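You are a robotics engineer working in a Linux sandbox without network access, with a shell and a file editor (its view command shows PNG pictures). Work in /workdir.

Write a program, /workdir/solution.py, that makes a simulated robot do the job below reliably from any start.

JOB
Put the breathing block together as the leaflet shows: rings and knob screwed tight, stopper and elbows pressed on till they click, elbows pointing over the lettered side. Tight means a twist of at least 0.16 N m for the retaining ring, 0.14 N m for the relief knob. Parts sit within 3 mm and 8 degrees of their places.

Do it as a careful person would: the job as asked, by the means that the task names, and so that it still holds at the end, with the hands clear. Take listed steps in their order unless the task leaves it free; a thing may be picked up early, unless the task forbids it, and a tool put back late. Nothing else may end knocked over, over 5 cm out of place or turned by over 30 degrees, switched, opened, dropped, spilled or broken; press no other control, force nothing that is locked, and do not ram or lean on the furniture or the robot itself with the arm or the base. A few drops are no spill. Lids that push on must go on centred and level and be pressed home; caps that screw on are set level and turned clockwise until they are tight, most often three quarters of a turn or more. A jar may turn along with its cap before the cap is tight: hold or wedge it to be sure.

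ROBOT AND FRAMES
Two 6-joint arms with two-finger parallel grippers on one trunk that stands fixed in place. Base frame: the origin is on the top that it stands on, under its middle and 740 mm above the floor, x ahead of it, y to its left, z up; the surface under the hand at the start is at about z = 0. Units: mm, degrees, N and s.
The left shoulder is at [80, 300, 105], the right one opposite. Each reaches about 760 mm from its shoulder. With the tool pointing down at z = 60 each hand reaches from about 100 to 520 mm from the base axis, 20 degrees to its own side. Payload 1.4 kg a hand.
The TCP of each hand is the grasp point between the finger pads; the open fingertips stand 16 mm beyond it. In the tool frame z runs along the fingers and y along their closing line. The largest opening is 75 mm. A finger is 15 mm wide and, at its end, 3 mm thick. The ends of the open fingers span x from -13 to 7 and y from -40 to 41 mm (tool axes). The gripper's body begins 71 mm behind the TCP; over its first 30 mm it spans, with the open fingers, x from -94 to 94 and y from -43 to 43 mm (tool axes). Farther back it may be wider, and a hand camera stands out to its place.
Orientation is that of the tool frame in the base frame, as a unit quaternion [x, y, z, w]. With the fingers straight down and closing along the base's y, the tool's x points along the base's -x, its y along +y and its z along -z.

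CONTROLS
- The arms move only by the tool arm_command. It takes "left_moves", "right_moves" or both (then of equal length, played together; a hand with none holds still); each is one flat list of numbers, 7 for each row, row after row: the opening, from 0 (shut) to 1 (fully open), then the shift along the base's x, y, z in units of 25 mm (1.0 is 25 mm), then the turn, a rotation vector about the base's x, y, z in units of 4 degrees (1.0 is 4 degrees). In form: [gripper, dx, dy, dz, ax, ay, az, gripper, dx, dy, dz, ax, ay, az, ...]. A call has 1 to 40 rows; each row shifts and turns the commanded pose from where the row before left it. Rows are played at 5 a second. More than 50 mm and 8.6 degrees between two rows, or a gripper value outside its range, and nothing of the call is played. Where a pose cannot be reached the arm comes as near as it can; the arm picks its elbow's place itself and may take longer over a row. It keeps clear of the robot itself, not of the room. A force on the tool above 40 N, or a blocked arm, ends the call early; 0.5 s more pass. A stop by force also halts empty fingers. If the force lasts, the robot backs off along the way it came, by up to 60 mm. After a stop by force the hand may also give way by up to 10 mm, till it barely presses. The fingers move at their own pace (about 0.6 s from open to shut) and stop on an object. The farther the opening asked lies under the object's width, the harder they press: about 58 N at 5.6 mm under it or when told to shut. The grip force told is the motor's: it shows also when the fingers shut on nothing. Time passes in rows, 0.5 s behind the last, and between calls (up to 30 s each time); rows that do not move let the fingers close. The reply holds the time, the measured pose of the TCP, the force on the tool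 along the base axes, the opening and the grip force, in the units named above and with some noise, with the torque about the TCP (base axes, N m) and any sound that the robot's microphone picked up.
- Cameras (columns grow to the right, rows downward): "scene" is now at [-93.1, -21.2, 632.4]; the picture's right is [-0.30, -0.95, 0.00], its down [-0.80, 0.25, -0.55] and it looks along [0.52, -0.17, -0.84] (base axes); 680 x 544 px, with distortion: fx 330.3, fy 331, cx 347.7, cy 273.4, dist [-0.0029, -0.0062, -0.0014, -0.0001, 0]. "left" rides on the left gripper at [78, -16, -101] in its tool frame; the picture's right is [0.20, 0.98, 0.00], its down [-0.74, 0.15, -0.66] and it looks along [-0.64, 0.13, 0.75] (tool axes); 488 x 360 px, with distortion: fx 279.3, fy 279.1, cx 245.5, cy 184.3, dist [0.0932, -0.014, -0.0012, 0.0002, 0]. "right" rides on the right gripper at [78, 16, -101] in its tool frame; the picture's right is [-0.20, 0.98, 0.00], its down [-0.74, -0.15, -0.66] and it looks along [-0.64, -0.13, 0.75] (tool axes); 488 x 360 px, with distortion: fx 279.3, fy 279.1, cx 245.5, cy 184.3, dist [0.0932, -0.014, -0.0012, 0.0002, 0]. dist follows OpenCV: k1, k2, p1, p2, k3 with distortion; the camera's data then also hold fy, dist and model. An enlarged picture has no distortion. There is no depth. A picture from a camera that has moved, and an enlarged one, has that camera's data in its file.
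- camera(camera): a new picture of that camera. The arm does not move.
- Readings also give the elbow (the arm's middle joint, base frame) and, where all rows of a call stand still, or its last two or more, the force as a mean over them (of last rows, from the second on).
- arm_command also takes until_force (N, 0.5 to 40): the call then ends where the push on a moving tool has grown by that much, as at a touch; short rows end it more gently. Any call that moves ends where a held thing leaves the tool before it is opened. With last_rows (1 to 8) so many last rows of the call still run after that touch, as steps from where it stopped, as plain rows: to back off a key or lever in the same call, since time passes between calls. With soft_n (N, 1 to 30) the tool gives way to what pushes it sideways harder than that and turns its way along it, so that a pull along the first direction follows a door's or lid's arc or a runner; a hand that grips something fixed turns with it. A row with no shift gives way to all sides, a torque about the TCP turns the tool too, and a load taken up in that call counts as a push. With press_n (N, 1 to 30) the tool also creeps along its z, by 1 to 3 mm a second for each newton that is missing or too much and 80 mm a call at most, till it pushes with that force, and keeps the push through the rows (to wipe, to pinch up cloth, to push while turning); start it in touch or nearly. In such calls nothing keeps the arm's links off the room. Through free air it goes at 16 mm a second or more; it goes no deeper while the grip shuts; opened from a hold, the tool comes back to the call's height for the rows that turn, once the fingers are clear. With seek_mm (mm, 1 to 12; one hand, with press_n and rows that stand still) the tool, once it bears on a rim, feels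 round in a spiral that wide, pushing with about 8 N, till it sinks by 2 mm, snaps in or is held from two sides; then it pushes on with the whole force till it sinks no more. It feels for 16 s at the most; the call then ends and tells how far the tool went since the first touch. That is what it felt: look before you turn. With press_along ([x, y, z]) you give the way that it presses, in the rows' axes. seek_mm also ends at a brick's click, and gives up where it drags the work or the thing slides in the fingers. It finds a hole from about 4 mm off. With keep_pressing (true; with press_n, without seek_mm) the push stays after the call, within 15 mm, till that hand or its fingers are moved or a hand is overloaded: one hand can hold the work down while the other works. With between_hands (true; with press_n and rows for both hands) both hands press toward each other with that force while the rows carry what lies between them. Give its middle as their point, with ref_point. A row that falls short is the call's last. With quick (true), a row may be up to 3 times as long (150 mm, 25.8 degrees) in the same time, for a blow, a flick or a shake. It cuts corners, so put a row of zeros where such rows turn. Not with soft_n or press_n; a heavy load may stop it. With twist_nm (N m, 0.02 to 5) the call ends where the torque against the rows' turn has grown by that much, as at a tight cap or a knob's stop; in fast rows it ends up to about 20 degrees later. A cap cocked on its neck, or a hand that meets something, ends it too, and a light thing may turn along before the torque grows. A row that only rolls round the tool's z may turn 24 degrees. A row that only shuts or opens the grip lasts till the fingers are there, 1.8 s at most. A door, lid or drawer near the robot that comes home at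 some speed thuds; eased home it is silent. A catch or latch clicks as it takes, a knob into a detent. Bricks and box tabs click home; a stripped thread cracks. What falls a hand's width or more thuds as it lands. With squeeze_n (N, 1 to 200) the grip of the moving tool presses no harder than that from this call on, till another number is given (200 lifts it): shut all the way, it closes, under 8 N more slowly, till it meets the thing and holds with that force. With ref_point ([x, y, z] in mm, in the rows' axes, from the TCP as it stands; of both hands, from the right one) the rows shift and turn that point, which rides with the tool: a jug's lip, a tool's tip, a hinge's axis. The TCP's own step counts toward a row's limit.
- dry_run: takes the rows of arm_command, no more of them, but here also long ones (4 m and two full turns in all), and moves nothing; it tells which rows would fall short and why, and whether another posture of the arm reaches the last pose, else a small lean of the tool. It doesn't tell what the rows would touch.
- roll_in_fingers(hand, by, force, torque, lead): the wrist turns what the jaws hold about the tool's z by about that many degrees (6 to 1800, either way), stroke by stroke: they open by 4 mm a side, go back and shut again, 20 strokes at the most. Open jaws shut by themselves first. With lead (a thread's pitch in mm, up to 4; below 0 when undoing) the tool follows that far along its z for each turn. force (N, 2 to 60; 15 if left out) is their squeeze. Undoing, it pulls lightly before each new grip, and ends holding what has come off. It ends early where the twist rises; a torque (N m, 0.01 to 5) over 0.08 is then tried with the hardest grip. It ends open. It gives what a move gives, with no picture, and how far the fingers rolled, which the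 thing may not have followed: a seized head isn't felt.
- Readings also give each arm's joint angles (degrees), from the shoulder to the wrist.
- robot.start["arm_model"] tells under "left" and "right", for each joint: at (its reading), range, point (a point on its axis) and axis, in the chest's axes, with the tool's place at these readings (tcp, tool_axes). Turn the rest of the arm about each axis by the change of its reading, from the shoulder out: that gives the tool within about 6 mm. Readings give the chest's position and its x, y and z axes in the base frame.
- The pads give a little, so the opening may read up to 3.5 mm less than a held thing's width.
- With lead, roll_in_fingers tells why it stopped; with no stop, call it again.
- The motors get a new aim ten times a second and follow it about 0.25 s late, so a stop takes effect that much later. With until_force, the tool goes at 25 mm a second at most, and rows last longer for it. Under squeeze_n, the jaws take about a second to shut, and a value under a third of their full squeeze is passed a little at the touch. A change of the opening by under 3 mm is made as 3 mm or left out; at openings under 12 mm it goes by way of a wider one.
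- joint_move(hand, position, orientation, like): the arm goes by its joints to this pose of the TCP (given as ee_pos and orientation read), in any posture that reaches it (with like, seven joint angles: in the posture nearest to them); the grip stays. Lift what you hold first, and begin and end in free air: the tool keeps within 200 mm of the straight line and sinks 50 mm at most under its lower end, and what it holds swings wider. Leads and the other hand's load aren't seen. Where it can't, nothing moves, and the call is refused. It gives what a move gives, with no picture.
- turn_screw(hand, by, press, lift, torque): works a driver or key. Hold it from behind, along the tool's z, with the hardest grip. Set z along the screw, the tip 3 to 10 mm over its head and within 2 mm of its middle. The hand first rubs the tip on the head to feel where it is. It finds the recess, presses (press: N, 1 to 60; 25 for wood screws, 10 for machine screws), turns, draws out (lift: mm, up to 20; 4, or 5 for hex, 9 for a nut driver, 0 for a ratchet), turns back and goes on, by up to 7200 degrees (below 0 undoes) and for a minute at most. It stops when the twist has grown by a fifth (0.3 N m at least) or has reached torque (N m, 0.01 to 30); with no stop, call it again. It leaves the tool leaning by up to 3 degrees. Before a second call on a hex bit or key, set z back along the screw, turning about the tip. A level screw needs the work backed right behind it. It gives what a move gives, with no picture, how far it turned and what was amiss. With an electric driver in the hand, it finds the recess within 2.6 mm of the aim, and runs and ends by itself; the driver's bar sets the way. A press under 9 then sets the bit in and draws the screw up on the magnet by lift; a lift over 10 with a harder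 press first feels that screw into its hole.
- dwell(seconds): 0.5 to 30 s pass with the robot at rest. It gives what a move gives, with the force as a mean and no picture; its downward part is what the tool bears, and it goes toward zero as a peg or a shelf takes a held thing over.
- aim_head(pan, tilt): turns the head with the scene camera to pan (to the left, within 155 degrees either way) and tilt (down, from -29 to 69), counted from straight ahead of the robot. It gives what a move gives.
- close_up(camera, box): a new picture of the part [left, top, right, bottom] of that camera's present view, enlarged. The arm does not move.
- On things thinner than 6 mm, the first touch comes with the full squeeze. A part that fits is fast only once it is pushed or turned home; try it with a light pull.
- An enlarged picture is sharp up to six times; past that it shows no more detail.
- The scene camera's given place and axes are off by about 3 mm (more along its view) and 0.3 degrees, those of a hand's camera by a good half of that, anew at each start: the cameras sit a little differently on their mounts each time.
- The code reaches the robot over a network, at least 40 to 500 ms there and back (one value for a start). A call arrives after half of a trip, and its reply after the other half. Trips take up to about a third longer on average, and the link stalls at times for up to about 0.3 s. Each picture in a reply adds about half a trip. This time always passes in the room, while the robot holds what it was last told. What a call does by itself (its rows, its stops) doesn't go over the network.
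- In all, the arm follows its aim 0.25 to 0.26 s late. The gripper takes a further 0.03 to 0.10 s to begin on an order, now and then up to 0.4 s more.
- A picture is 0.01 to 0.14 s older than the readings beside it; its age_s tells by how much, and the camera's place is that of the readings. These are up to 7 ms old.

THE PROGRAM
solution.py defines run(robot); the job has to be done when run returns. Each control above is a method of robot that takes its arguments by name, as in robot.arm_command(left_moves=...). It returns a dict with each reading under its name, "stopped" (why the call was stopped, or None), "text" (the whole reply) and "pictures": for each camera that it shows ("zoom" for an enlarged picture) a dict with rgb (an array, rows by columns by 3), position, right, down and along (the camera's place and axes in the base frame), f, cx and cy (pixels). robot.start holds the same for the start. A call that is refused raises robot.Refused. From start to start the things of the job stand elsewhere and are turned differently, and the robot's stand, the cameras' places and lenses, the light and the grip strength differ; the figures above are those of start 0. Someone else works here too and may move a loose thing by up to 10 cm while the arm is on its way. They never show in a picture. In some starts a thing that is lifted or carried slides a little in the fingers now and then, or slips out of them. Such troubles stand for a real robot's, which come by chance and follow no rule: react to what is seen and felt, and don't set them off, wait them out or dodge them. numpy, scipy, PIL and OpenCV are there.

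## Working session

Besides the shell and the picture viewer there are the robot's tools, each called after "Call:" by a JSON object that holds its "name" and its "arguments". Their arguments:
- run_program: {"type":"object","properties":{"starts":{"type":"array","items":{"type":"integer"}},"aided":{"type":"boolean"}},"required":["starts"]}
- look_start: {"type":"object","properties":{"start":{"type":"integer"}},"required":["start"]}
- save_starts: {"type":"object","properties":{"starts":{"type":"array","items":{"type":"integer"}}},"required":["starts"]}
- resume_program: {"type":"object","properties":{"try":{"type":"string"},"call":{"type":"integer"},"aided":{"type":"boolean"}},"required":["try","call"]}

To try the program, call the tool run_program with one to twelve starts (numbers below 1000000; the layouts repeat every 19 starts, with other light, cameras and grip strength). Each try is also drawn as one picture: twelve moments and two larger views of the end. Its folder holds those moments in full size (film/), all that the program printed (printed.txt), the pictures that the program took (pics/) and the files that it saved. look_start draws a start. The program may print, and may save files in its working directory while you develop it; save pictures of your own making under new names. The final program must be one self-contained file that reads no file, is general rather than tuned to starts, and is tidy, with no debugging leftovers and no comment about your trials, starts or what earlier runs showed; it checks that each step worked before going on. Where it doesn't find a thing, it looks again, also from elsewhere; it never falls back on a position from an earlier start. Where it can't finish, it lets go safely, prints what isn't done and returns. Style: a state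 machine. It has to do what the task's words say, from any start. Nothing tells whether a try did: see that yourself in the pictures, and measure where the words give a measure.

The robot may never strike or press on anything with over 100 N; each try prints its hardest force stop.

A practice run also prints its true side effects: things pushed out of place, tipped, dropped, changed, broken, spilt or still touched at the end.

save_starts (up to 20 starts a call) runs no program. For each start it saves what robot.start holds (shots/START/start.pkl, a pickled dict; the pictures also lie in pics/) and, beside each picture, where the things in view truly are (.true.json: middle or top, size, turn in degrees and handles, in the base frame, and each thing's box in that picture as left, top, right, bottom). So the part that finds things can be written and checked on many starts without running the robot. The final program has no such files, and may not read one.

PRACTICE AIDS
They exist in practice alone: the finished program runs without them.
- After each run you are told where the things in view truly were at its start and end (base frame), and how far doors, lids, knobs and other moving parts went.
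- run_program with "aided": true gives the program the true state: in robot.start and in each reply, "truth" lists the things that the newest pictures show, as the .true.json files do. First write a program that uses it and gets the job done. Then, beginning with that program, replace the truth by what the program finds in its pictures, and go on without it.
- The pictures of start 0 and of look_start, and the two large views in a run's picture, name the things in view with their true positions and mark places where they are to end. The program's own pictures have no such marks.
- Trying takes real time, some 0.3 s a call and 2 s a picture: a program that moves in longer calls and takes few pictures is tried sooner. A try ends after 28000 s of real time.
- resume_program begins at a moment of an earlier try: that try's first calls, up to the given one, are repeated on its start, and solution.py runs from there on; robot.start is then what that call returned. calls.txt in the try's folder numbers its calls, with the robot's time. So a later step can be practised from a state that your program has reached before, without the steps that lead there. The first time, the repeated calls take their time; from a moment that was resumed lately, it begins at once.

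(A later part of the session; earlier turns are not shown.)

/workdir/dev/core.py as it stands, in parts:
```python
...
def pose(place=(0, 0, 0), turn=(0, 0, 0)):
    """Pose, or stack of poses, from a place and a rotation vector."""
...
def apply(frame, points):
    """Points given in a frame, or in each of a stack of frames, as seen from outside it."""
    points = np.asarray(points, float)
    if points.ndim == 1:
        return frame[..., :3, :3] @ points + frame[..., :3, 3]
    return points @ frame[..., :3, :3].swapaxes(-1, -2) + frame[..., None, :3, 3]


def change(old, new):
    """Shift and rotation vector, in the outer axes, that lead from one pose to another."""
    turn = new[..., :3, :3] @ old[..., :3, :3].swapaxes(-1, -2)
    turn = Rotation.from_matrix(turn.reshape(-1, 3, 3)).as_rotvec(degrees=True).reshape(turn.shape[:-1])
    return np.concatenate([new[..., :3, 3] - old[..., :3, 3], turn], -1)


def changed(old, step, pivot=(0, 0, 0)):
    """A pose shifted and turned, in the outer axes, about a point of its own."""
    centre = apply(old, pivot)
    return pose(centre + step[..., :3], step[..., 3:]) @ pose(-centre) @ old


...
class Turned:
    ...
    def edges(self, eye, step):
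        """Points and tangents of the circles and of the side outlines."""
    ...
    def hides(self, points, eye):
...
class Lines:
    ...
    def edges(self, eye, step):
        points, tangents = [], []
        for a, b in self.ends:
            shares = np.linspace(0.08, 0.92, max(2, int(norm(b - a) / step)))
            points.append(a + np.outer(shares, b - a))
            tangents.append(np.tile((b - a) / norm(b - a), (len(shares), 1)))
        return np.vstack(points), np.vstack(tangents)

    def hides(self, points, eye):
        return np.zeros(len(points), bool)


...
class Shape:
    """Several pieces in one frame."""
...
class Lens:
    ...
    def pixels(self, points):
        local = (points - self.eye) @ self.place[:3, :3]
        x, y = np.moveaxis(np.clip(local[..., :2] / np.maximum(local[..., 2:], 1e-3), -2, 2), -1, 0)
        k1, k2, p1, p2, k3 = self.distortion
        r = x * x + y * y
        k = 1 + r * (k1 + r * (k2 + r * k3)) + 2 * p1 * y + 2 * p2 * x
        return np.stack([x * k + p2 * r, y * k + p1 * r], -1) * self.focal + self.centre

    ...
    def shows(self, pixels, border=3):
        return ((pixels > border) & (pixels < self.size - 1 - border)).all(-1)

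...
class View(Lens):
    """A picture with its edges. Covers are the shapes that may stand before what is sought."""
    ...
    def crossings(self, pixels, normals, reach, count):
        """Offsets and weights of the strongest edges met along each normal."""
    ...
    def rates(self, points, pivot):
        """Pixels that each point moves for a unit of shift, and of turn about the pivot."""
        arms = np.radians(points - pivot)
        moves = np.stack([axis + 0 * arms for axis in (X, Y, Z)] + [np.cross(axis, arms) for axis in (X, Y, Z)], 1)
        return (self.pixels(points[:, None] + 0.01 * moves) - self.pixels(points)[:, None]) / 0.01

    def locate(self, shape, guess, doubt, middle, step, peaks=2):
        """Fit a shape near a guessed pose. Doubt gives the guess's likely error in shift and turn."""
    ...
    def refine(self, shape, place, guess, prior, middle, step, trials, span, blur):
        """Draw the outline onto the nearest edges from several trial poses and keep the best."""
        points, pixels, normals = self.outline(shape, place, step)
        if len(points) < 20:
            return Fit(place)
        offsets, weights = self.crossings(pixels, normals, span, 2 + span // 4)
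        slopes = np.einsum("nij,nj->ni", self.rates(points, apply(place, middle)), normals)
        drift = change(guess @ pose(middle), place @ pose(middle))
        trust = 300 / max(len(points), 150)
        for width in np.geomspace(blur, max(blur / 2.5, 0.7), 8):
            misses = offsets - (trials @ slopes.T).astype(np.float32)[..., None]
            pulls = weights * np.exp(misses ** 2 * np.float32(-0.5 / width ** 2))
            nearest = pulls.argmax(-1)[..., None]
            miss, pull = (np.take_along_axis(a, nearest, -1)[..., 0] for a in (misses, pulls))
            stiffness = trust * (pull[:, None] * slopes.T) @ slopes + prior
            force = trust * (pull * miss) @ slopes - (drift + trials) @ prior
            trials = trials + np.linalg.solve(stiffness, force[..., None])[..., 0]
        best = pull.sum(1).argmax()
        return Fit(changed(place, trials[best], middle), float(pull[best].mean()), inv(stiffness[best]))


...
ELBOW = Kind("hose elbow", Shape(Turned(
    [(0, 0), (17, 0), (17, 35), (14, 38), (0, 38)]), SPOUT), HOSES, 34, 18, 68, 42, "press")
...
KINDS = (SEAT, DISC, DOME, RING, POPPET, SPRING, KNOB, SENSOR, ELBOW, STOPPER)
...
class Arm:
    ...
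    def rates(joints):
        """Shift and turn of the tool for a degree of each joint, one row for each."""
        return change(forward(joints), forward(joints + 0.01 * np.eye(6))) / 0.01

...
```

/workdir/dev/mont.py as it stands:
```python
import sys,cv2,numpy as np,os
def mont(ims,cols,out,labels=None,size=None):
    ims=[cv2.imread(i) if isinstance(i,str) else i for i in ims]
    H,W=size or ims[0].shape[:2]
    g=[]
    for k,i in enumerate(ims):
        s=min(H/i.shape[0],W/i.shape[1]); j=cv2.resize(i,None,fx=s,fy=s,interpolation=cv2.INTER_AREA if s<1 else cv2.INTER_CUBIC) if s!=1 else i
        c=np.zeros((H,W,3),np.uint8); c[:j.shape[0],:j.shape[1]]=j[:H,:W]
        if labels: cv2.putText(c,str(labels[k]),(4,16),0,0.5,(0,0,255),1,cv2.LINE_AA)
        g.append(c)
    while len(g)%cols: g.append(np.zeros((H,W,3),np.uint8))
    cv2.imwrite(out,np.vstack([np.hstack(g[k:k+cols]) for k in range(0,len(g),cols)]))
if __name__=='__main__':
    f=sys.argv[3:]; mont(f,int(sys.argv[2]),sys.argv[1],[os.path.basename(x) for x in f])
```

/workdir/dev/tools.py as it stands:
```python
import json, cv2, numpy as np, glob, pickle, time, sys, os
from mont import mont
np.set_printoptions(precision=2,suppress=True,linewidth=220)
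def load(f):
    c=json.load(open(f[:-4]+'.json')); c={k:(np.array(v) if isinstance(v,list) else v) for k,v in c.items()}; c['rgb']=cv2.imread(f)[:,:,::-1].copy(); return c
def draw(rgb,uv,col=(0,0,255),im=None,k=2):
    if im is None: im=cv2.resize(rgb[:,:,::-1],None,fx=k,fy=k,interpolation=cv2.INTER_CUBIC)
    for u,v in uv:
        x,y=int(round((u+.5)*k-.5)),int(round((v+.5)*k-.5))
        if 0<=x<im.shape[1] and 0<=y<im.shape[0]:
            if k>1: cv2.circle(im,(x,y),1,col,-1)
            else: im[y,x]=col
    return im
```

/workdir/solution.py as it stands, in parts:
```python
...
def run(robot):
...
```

Call:
{"name": "run_program", "arguments": {"starts": [2,15,16,13], "aided": true}}

```text
start 2: the program ran to its end; ended at 594 s after 310 calls; force stops 0; side effects: none; picture: runs/016_start2/film.png
truly, at the start (base frame, mm): breathing block middle [352.0, -95.0, 31.0], turned 139.0 degrees; valve seat middle [285.0, 139.0, 29.0], turned 172.0 degrees; valve disc middle [420.0, 327.0, 14.0], turned -82.0 degrees; valve dome middle [403.0, 105.0, 27.0], turned -50.0 degrees; flow sensor middle [294.0, 194.0, 22.0], turned -33.0 degrees; valve seat middle [291.0, -328.0, 29.0], turned -84.0 degrees; valve dome middle [357.0, -312.0, 27.0], turned 95.0 degrees; relief poppet middle [435.0, 268.0, 24.0], turned -108.0 degrees; relief spring middle [347.0, 95.0, 23.0], turned -65.0 degrees; retaining ring middle [358.0, 205.0, 16.0], turned 39.0 degrees; hose elbow middle [313.0, 307.0, 27.0], turned -7.0 degrees; retaining ring middle [377.0, -405.0, 16.0], turned -84.0 degrees; hose elbow middle [458.0, -477.0, 27.0], turned 175.0 degrees; relief knob middle [445.0, -346.0, 24.0], turned 155.0 degrees; port stopper middle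 [455.0, -402.0, 19.0], turned -84.0 degrees; block valve tray middle [341.0, 209.0, 7.0], turned -86.0 degrees
truly, at the end (base frame, mm): breathing block middle [352.0, -95.0, 31.0], turned 139.0 degrees; valve seat middle [285.0, 139.0, 29.0], turned 172.0 degrees; valve disc middle [420.0, 327.0, 14.0], turned -82.0 degrees; valve dome middle [403.0, 105.0, 27.0], turned -50.0 degrees; flow sensor middle [294.0, 194.0, 22.0], turned -33.0 degrees; valve seat middle [291.0, -328.0, 29.0], turned -84.0 degrees; valve disc middle [314.0, -461.0, 14.0], turned -144.0 degrees; valve dome middle [357.0, -312.0, 27.0], turned 95.0 degrees; flow sensor middle [313.0, -513.0, 22.0], turned 107.0 degrees; relief poppet middle [435.0, 268.0, 24.0], turned -108.0 degrees; relief spring middle [347.0, 95.0, 23.0], turned -65.0 degrees; retaining ring middle [358.0, 205.0, 16.0], turned 39.0 degrees; hose elbow middle [313.0, 307.0, 27.0], turned -7.0 degrees; retaining ring middle [377.0, -405.0, 16.0], turned -84.0 degrees; hose elbow middle [458.0, -477.0, 27.0], turned 175.0 degrees; relief knob middle [445.0, -346.0, 24.0], turned 155.0 degrees

start 15: the program ran to its end; ended at 28 s after 11 calls; force stops 0; side effects: none; picture: runs/016_start15/film.png
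truly, at the start (base frame, mm): breathing block middle [287.0, -311.0, 31.0], turned 163.0 degrees; valve seat middle [236.0, -102.0, 29.0], turned -106.0 degrees; valve disc middle [321.0, -136.0, 14.0], turned -8.0 degrees; valve dome middle [407.0, -102.0, 27.0], turned -122.0 degrees; flow sensor middle [280.0, 20.0, 22.0], turned 44.0 degrees; valve seat middle [137.0, -515.0, 29.0], turned -109.0 degrees; valve disc middle [148.0, -672.0, 14.0], turned -34.0 degrees; valve dome middle [209.0, -540.0, 27.0], turned -109.0 degrees; flow sensor middle [282.0, -606.0, 22.0], turned 32.0 degrees; relief poppet middle [434.0, -1.0, 24.0], turned -118.0 degrees; relief spring middle [441.0, 43.0, 23.0], turned -162.0 degrees; retaining ring middle [334.0, -41.0, 16.0], turned -106.0 degrees; hose elbow middle [360.0, 51.0, 27.0], turned -78.0 degrees; retaining ring middle [138.0, -600.0, 16.0], turned 155.0 degrees; hose elbow middle [237.0, -711.0, 27.0], turned -51.0 degrees; relief knob middle [270.0, -548.0, 24.0], turned 172.0 degrees
truly, at the end (base frame, mm): breathing block middle [287.0, -311.0, 31.0], turned 163.0 degrees; valve seat middle [236.0, -102.0, 29.0], turned -106.0 degrees; valve disc middle [321.0, -136.0, 14.0], turned -8.0 degrees; valve dome middle [209.0, -540.0, 27.0], turned -109.0 degrees; flow sensor middle [282.0, -606.0, 22.0], turned 32.0 degrees; relief knob middle [270.0, -548.0, 24.0], turned 172.0 degrees

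start 16: the program ran to its end; ended at 20 s after 7 calls; force stops 0; side effects: none; picture: runs/016_start16/film.png
truly, at the start (base frame, mm): breathing block middle [247.0, -217.0, 31.0], turned -92.0 degrees; valve seat middle [310.0, 189.0, 29.0], turned -32.0 degrees; valve disc middle [269.0, 21.0, 14.0], turned 23.0 degrees; valve dome middle [339.0, 3.0, 27.0], turned 34.0 degrees; flow sensor middle [433.0, 149.0, 22.0], turned -61.0 degrees; valve seat middle [146.0, -417.0, 29.0], turned -102.0 degrees; valve disc middle [129.0, -495.0, 14.0], turned -102.0 degrees; flow sensor middle [134.0, -587.0, 22.0], turned 110.0 degrees; relief poppet middle [400.0, -47.0, 24.0], turned -12.0 degrees; relief spring middle [394.0, 81.0, 23.0], turned -13.0 degrees; retaining ring middle [324.0, 90.0, 16.0], turned 62.0 degrees; hose elbow middle [384.0, 173.0, 27.0], turned -45.0 degrees; retaining ring middle [204.0, -516.0, 16.0], turned -102.0 degrees; hose elbow middle [232.0, -586.0, 27.0], turned 72.0 degrees; breathing block leaflet middle [529.0, -255.0, 133.0], turned -102.0 degrees; block valve tray middle [338.0, 87.0, 7.0], turned -109.0 degrees
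truly, at the end (base frame, mm): breathing block middle [247.0, -217.0, 31.0], turned -92.0 degrees; valve seat middle [310.0, 189.0, 29.0], turned -32.0 degrees; valve disc middle [269.0, 21.0, 14.0], turned 23.0 degrees; valve dome middle [339.0, 3.0, 27.0], turned 34.0 degrees; flow sensor middle [433.0, 149.0, 22.0], turned -61.0 degrees; valve seat middle [146.0, -417.0, 29.0], turned -102.0 degrees; valve disc middle [129.0, -495.0, 14.0], turned -102.0 degrees; valve dome middle [220.0, -433.0, 27.0], turned -102.0 degrees; flow sensor middle [134.0, -587.0, 22.0], turned 110.0 degrees; relief poppet middle [400.0, -47.0, 24.0], turned -12.0 degrees; relief spring middle [394.0, 81.0, 23.0], turned -13.0 degrees; retaining ring middle [324.0, 90.0, 16.0], turned 62.0 degrees; hose elbow middle [384.0, 173.0, 27.0], turned -45.0 degrees; retaining ring middle [204.0, -516.0, 16.0], turned -102.0 degrees; hose elbow middle [232.0, -586.0, 27.0], turned 72.0 degrees; relief knob middle [306.0, -472.0, 24.0], turned 73.0 degrees

start 13: the program ran to its end; ended at 28 s after 11 calls; force stops 0; side effects: none; picture: runs/016_start13/film.png
truly, at the start (base frame, mm): breathing block middle [302.0, 4.0, 31.0], turned 132.0 degrees; valve seat middle [325.0, 194.0, 29.0], turned -71.0 degrees; valve disc middle [524.0, 344.0, 14.0], turned -141.0 degrees; valve dome middle [406.0, 165.0, 27.0], turned -85.0 degrees; flow sensor middle [368.0, 373.0, 22.0], turned -108.0 degrees; valve seat middle [212.0, -314.0, 29.0], turned 172.0 degrees; valve disc middle [251.0, -200.0, 14.0], turned -169.0 degrees; valve dome middle [308.0, -206.0, 27.0], turned -103.0 degrees; flow sensor middle [433.0, -325.0, 8.0], turned -102.0 degrees; relief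 poppet middle [579.0, 250.0, 8.0], turned -118.0 degrees; relief spring middle [474.0, 288.0, 23.0], turned -77.0 degrees; retaining ring middle [430.0, 355.0, 16.0], turned 78.0 degrees; hose elbow middle [346.0, 284.0, 27.0], turned 57.0 degrees; retaining ring middle [291.0, -300.0, 16.0], turned -16.0 degrees; hose elbow middle [319.0, -389.0, 27.0], turned -94.0 degrees; relief knob middle [395.0, -217.0, 24.0], turned -143.0 degrees
truly, at the end (base frame, mm): breathing block middle [302.0, 4.0, 31.0], turned 132.0 degrees; valve seat middle [325.0, 194.0, 29.0], turned -71.0 degrees; valve disc middle [524.0, 344.0, 14.0], turned -141.0 degrees; valve dome middle [406.0, 165.0, 27.0], turned -85.0 degrees; flow sensor middle [368.0, 373.0, 22.0], turned -108.0 degrees; valve disc middle [251.0, -200.0, 14.0], turned -169.0 degrees; valve dome middle [308.0, -206.0, 27.0], turned -103.0 degrees; relief poppet middle [579.0, 250.0, 8.0], turned -118.0 degrees; relief spring middle [474.0, 288.0, 23.0], turned -77.0 degrees; retaining ring middle [430.0, 355.0, 16.0], turned 78.0 degrees; hose elbow middle [346.0, 284.0, 27.0], turned 57.0 degrees; relief knob middle [395.0, -217.0, 24.0], turned -143.0 degrees
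```

```bash
cd /workdir && ls runs/016_start15/pics runs/016_start16/pics | grep png | tr '\n' ' '; python3 dev/mont.py tmp/m.png 3 $(ls runs/016_start15/pics/*.png | grep -v /000_ | sed -n '1p;3p;5p;6p') $(ls runs/016_start16/pics/*.png | grep -v /000_ | sed -n '1p;3p') $(ls runs/016_start13/pics/*.png | grep -v /000_ | sed -n '2p;5p;6p'); cat runs/016_start2/notes.txt runs/016_start13/notes.txt
```

```text
000_left.png 000_right.png 000_scene.png 006_scene.png 007_zoom.png 008_zoom.png 009_zoom.png 012_scene.png 014_scene.png 000_left.png 000_right.png 000_scene.png 006_scene.png 007_zoom.png 008_zoom.png 009_zoom.png left mount 0.93 [ 1.64 -2.7  -2.15  0.07  0.    0.07]
 cal 30 [0.53 0.54 0.56 0.54 0.54 0.57] [0.02 0.   0.02 0.01 0.03 0.02]
 cal 30 [0.53 0.54 0.56 0.54 0.54 0.57] [0.11 0.12 0.12 0.19 0.11 0.07]
 cal 30 [0.53 0.54 0.56 0.54 0.55 0.57] [0.24 0.22 0.18 0.13 0.08 0.11]
 cal 30 [0.53 0.54 0.56 0.54 0.55 0.57] [0.23 0.21 0.16 0.1  0.06 0.1 ]
 err [ 0.97  0.45  0.06  3.62  2.13  1.46  0.16  0.1   0.75  0.06 16.95 -0.28 -3.69  0.43 -0.95  0.    0.06 -0.3   0.06 -0.12 -0.07  0.04]
right mount 0.82 [ 1.9   2.18 -2.21  0.25 -0.04 -0.06]
 cal 52 [0.42 0.44 0.47 0.46 0.39 0.44] [0.   0.   0.   0.   0.   0.01]
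 cal 52 [0.42 0.44 0.47 0.46 0.39 0.44] [0.02 0.11 0.25 0.08 0.21 0.09]
 cal 52 [0.42 0.44 0.47 0.46 0.39 0.45] [0.07 0.11 0.41 0.06 0.18 0.11]
 cal 52 [0.42 0.44 0.47 0.46 0.39 0.45] [0.06 0.11 0.32 0.05 0.14 0.1 ]
 err [ 0.12 -0.3   0.65 -0.06  0.3   3.04 -0.09  0.4   0.48 -0.    4.2  -2.32  0.45 -0.23 -0.17  0.   -0.33 -0.29 -0.89 -0.02 -0.19  0.07]
{'name': 'flow sensor', 'centre': [433.0, -325.0, 8.0], 'size': [18.0, 18.0, 28.0], 'yaw': -102.0, 'tilt': 90, 'foot_top_z': [-3.0, 20.0]}
{'name': 'relief poppet', 'centre': [579.0, 250.0, 8.0], 'size': [21.0, 21.0, 32.0], 'yaw': -118.0, 'tilt': 99, 'foot_top_z': [-9.0, 25.0]}
```

View /workdir/tmp/m.png

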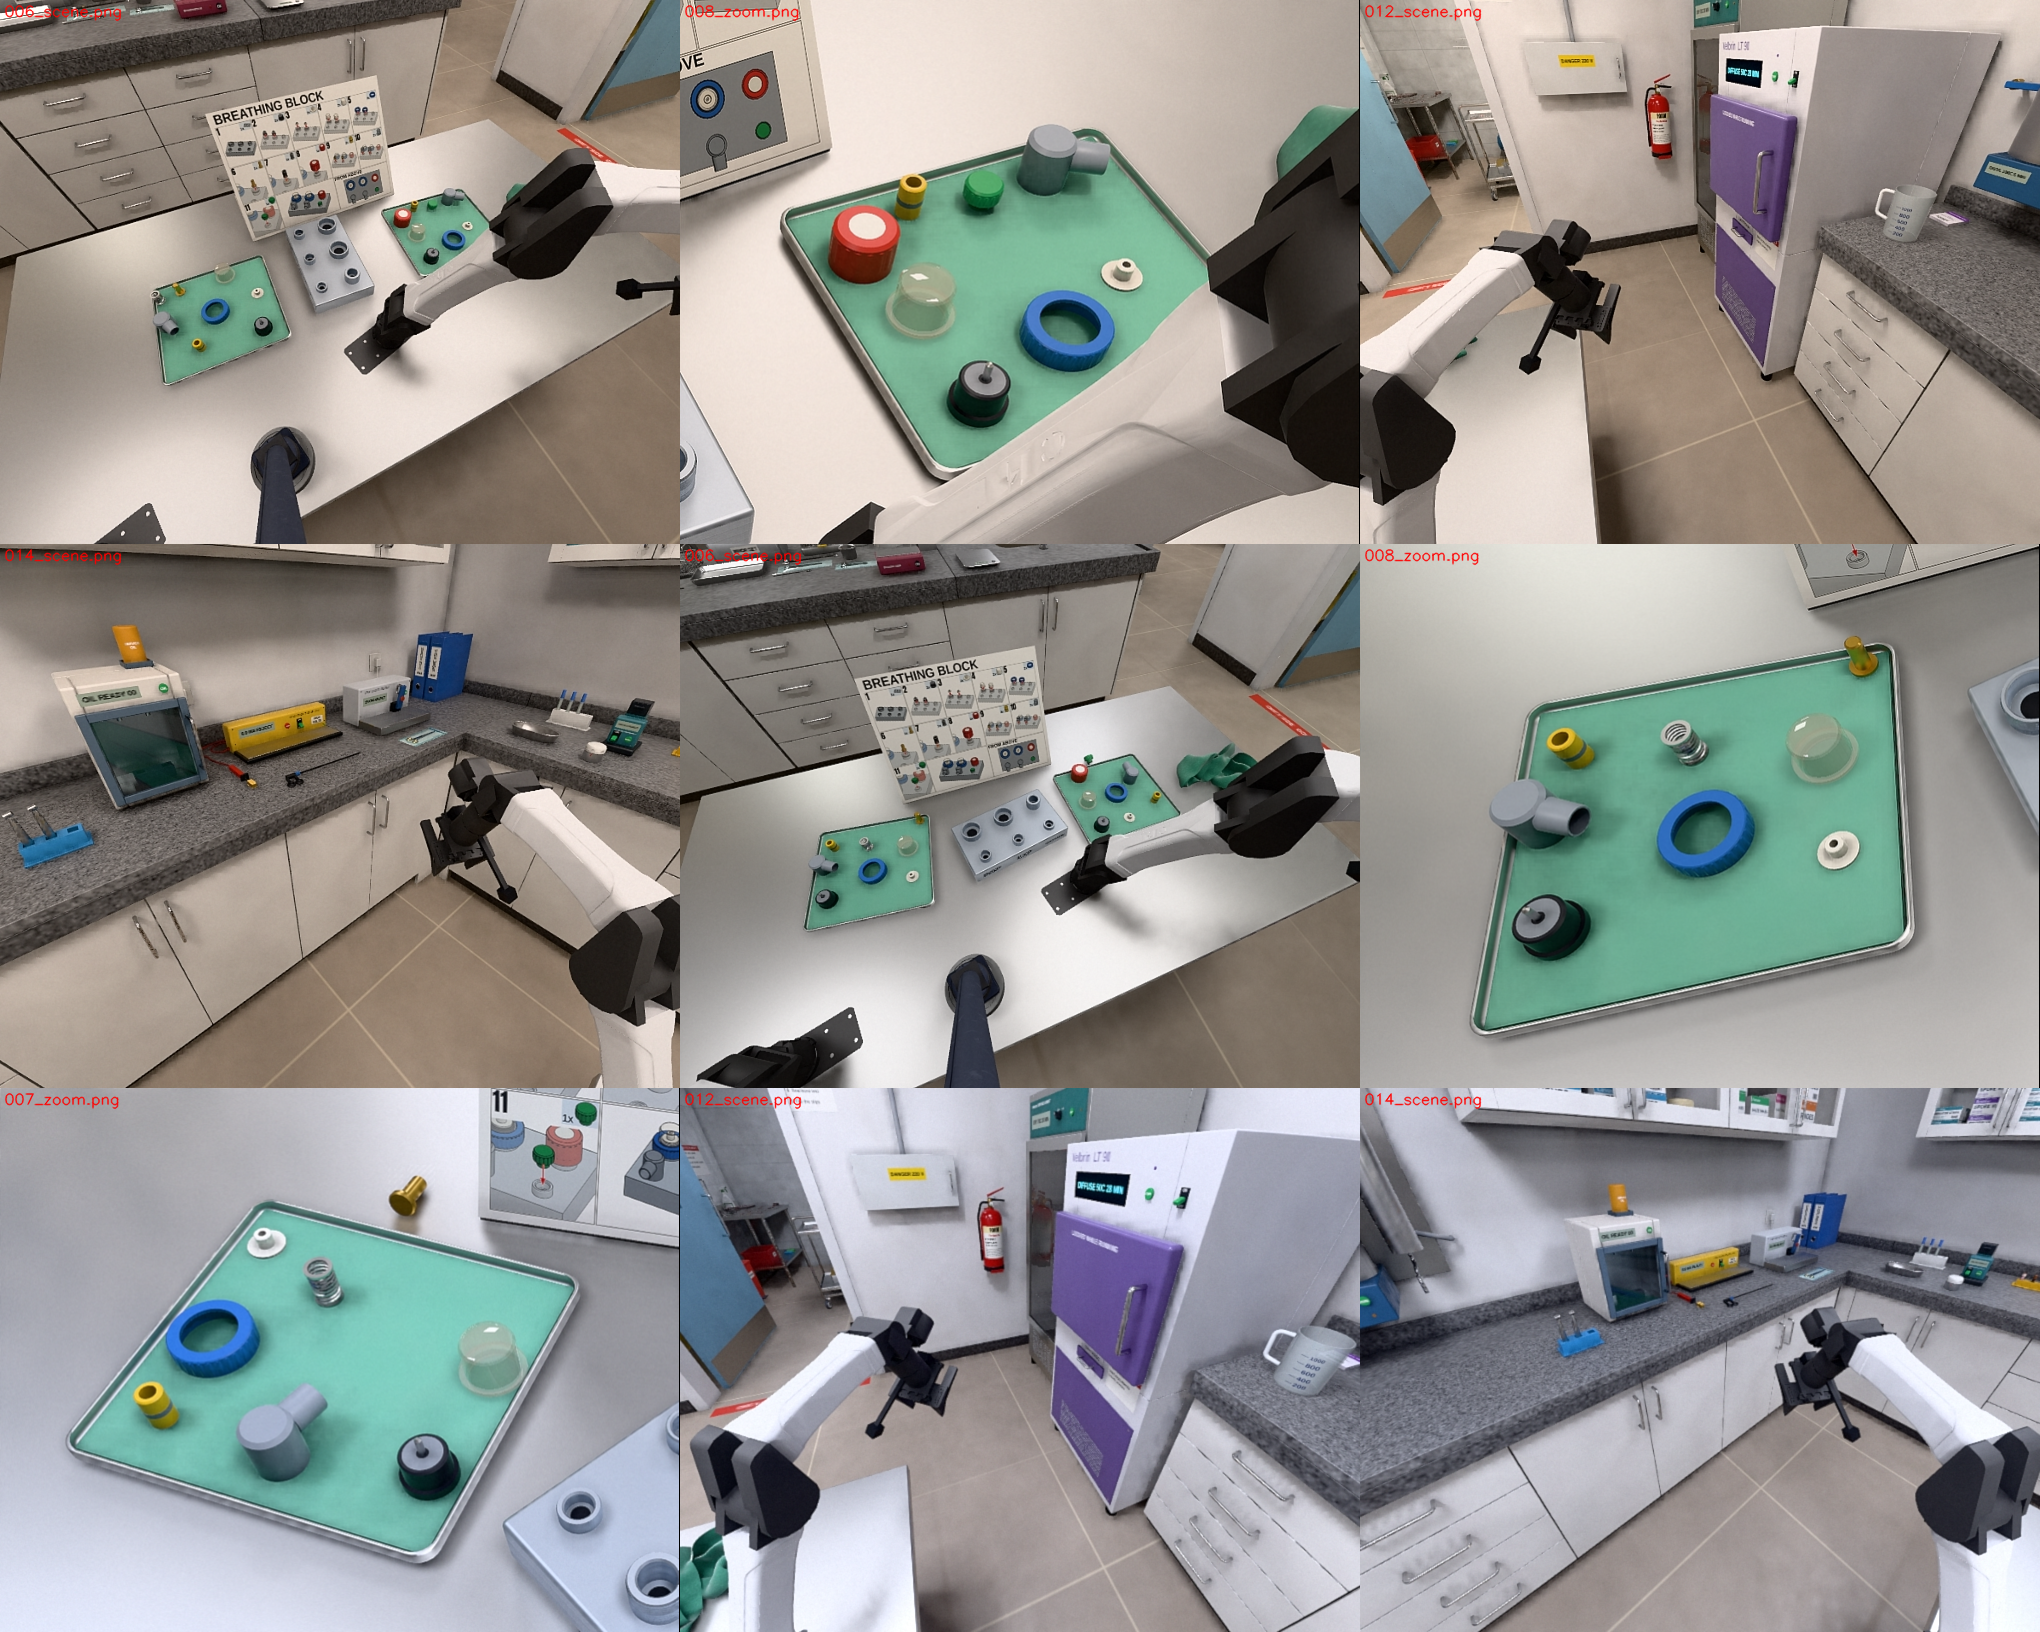

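```bash
cd /workdir && cat > tmp/prof2.py <<'E'
import sys; sys.path.insert(0,'dev')
from core import *
from tools import *
import inspect, collections
D=pickle.load(open('runs/016_start2/views.pkl','rb'))
G=collections.defaultdict(list)
for name,side,P,pic,place,cov in D: G[name,side].append((P,pic,place,cov))
T=Turned
def seat(a=18.5,h1=7,b=15.7,c=1.2,H=25.3,g=12.6,gi=4,p=2.3,t=2.2,tr=.9,Tp=41): return [T([(0,0),(a,0),(a,h1),(b,h1),(b,H-c),(b-c,H),(g,H),(gi,H),(p,H),(p,Tp-t),(tr,Tp),(0,Tp)])]
def disc(a=13.5,h1=2,b=5.8,Tp=12,i=2.8): return [T([(i,0),(a,0),(a,h1),(b,h1),(b,Tp),(i,Tp),(i,0)],unseen=(6,))]
def dome(a=22.5,h0=6,h1=9,b=18.5,c=1.5,cz=2.3,Tp=37,i=16.3,it=34.5,s=18.4): return [T([(i,0),(s,0),(s,h0),(a,h0),(a,h1),(b,h1),(b,Tp-cz),(b-c,Tp),(0,Tp),(0,it),(i,it),(i,0)],unseen=(1,2,11),clear=True)]
def sensor(a=9,c=1.1,z1=12,z2=16,Tp=28,i=5.5): return [T([(i,0),(a-c,0),(a,c),(a,z1),(a,z2),(a,Tp-c),(a-c,Tp),(i,Tp),(i,0)],unseen=(8,))]
def poppet(a=10.5,h1=3,b=6,c=1.4,Tp=32): return [T([(0,0),(a,0),(a,h1),(b,h1),(b,Tp-c),(b-c,Tp),(0,Tp)])]
def spring(a=10,i=7,Tp=30,t=2): return [T([(i,0),(a,0),(a,t),(a,Tp-t),(a,Tp),(i,Tp),(i,Tp-t),(i,0)],unseen=(7,))]
def ring(a=27.6,c=.8,Tp=16,i=18.9,t=3): return [T([(24.2,0),(a,0),(a,Tp-c),(a-c,Tp),(i,Tp),(i,Tp-t),(24.2,Tp-t),(24.2,0)],unseen=(7,))]
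def elbow(a=17,c=3,cz=3,Tp=38,so=10,si=8.5,sl=39,sz=25): return [T([(0,0),(a,0),(a,Tp-cz),(a-c,Tp),(0,Tp)]),T([(so,13),(so,sl),(si,sl),(si,13)],pose((0,0,sz),(90,0,0)),unseen=(0,3))]
def knob(a=21.6,c=2.4,cz=2.5,Tp=32,w=11.9): return [T([(0,0),(a,0),(a,Tp-cz),(a-c,Tp),(w,Tp),(0,Tp)])]
def stopper(p=7.6,p0=1,h1=10,a=12.6,c=1.4,Tp=21): return [T([(0,p0),(p,p0),(p,h1),(a,h1),(a,Tp-c),(a-c,Tp),(0,Tp)])]
ims=[]
for (name,side),L in G.items():
    fn=globals()[name.split()[1]]; kind=[k for k in KINDS if k.name==name][0]
    if len(sys.argv)>1 and fn.__name__ not in sys.argv: continue
    sg=inspect.signature(fn).parameters; names=list(sg); g=np.array([sg[k].default for k in names],float)+.0137; g0=g.copy()
    vs=[View(pic,place,cov) for P,pic,place,cov in L]; P0=L[0][0]; sh=Shape(*fn(*g)); yw=3 if kind is ELBOW else .01
    F=[v.locate(sh,P0,(6,6,3,.5,.5,yw),kind.middle,1.,4) for v in vs]
    P=changed(P0,np.median([change(P0,f.place) for f in F],0))
    F=[v.locate(sh,P,(1.5,1.5,1.5,.5,.5,yw),kind.middle,1.,3) for v in vs]
    Ms=[f.place for f in F]; n=len(g); N=n+6+6*len(vs); sd=np.array([.3,.3,.3,.2,.2,.2])
    for it,(rch,sig) in enumerate([(6,2.)]*5+[(3,.9)]*5):
        A=np.zeros((N,N)); b=np.zeros(N); out=[]
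        for j,(v,M) in enumerate(zip(vs,Ms)):
            eye=apply(inv(M),v.eye); ed=lambda g:[np.vstack(x) for x in zip(*[p.edges(eye,1.) for p in fn(*g)])]
            Pt,Tg=ed(g); k=~Shape(*fn(*g)).hides(Pt,eye); W=apply(M,Pt); k&=v.shows(v.pixels(W))
            for c in v.covers: k&=~c.hides(W,v.eye)
            W=W[k]; uv=v.pixels(W); run=v.pixels(W+.05*Tg[k]@M[:3,:3].T)-uv; nn=run[:,::-1]*(1,-1)/norm(run,axis=1,keepdims=True)
            J=np.zeros((len(W),N)); o=n+6+6*j
            for a in range(n):
                for e in (.001,-.001):
                    g2=g.copy(); g2[a]+=e; P2=ed(g2)[0]
                    if len(P2)==len(Pt):
                        d=P2[k]-Pt[k]; d-=Tg[k]*(d*Tg[k]).sum(1,keepdims=True); J[:,a]=((v.pixels(apply(M,Pt[k]+d))-uv)*nn).sum(1)/e; break
            J[:,o:o+6]=np.einsum('nij,nj->ni',v.rates(W,apply(M,kind.middle)),nn)
            d,w=v.crossings(uv,nn,rch,4); kk=w*np.exp(-d**2/(2*sig**2)); jj=kk.argmax(1); r=np.arange(len(jj)); e,kk=d[r,jj],kk[r,jj]
            A+=J.T@(J*kk[:,None]); b+=J.T@(kk*e); out.append((uv,kk))
            res=change(P@pose(kind.middle),M@pose(kind.middle)); Jp=np.zeros((6,N)); Jp[:,o:o+6]=np.eye(6); Jp[:,n:n+6]=-np.eye(6)
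            A+=Jp.T@(Jp/sd[:,None]**2); b-=Jp.T@(res/sd**2); out[-1]+=(res,)
        for a,nm in enumerate(names):
            w=100 if nm=='Tp' else 1; A[a,a]+=w; b[a]+=w*(g0[a]-g[a])
        x=np.linalg.solve(A+np.eye(N)*.01,b); g+=x[:n]; P=changed(P,x[n:n+6],kind.middle)
        Ms=[changed(M,x[n+6+6*j:][:6],kind.middle) for j,M in enumerate(Ms)]
    print(fn.__name__,side,dict(zip(names,np.round(g,2).tolist())),np.array([o[1].mean() for o in out]))
    print('     off',change(P0,P),'rms',np.sqrt(np.mean([o[2]**2 for o in out],0)))
    for j in (0,3,6): ims.append(draw(L[j][1]['rgb'],out[j][0],k=2)[:,128:848])
mont(ims[:12],3 if len(ims)<10 else 4,'tmp/m.png',size=(560,560))
E
python3 tmp/prof2.py
```

```text
seat left {'a': 18.36, 'h1': 6.86, 'b': 15.6, 'c': 1.22, 'H': 24.94, 'g': 12.52, 'gi': 3.94, 'p': 2.31, 't': 2.44, 'tr': 0.49, 'Tp': 40.9} [0.75 0.66 0.64 0.71 0.65 0.7  0.7  0.69]
     off [-0.3   0.12  1.38  0.25  0.05  0.14] rms [0.6  0.31 0.16 0.14 0.14 0.  ]
disc left {'a': 13.56, 'h1': 2.0, 'b': 6.04, 'Tp': 12.01, 'i': 2.83} [0.62 0.57 0.67 0.6  0.66 0.59 0.48 0.62]
     off [ 0.43  1.73  0.08  0.37  0.14 -0.08] rms [0.46 0.24 0.15 0.06 0.05 0.  ]
dome left {'a': 22.55, 'h0': 5.41, 'h1': 8.47, 'b': 18.51, 'c': 1.54, 'cz': 2.23, 'Tp': 35.79, 'i': 16.26, 'it': 33.11, 's': 18.37} [0.43 0.34 0.45 0.32 0.45 0.55 0.27 0.47]
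     off [ 0.82  0.76 -0.51  0.12 -0.04 -0.85] rms [0.33 0.62 0.64 0.45 0.34 0.  ]
ring left {'a': 28.0, 'c': 0.81, 'Tp': 15.98, 'i': 19.1, 't': 3.1} [0.64 0.67 0.69 0.63 0.67 0.66 0.68 0.59]
     off [0.06 1.13 0.24 0.28 0.08 0.05] rms [0.53 0.32 0.21 0.16 0.1  0.  ]
poppet left {'a': 10.41, 'h1': 2.96, 'b': 6.11, 'c': 1.41, 'Tp': 31.08} [0.69 0.73 0.68 0.73 0.76 0.67 0.77 0.75]
     off [ 0.09  1.24  0.76  0.29 -0.02  0.44] rms [0.27 0.69 0.24 0.23 0.09 0.  ]
spring left {'a': 9.79, 'i': 6.93, 'Tp': 29.66, 't': 1.88} [0.57 0.56 0.55 0.63 0.51 0.48 0.53 0.46]
     off [ 0.02  0.19  0.04 -0.18 -0.12 -2.44] rms [0.58 0.58 0.56 0.19 0.47 0.  ]
sensor left {'a': 9.01, 'c': 1.0, 'z1': 11.75, 'z2': 15.99, 'Tp': 28.02, 'i': 5.43} [0.73 0.75 0.7  0.78 0.76 0.8  0.79 0.75]
     off [-0.14  0.17  0.56  0.29  0.07 -0.32] rms [0.37 0.2  0.26 0.13 0.09 0.  ]
elbow left {'a': 16.99, 'c': 2.97, 'cz': 3.06, 'Tp': 38.15, 'so': 10.54, 'si': 8.78, 'sl': 38.41, 'sz': 24.8} [0.53 0.55 0.59 0.53 0.6  0.64 0.61 0.68]
     off [ 1.57 12.39  0.63  0.41  0.09  0.12] rms [0.52 0.45 0.19 0.22 0.06 0.18]
knob right {'a': 21.9, 'c': 2.46, 'cz': 2.61, 'Tp': 31.87, 'w': 12.04} [0.67 0.64 0.7  0.72 0.73 0.69 0.85 0.66]
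     off [-0.47 -0.5   1.21 -0.45 -0.19  1.2 ] rms [0.5  0.45 0.48 0.21 0.13 0.  ]
stopper right {'p': 7.67, 'p0': 0.87, 'h1': 9.07, 'a': 12.94, 'c': 1.5, 'Tp': 21.03} [0.51 0.54 0.6  0.38 0.61 0.65 0.58 0.53]
     off [ 0.42 -0.62  1.82 -0.66 -0.27 -0.12] rms [0.77 0.46 0.34 0.15 0.05 0.  ]
dome right {'a': 22.57, 'h0': 5.65, 'h1': 8.67, 'b': 18.5, 'c': 1.49, 'cz': 1.76, 'Tp': 35.59, 'i': 16.32, 'it': 32.82, 's': 18.43} [0.32 0.38 0.33 0.37 0.33 0.46 0.33 0.46]
     off [-0.06 -1.16 -0.09 -0.3  -0.02 -0.05] rms [0.4  0.97 0.42 0.32 0.19 0.  ]
```

```bash
cd /workdir && python3 tmp/prof2.py dome stopper spring > /dev/null
```

```text
(no output)
```

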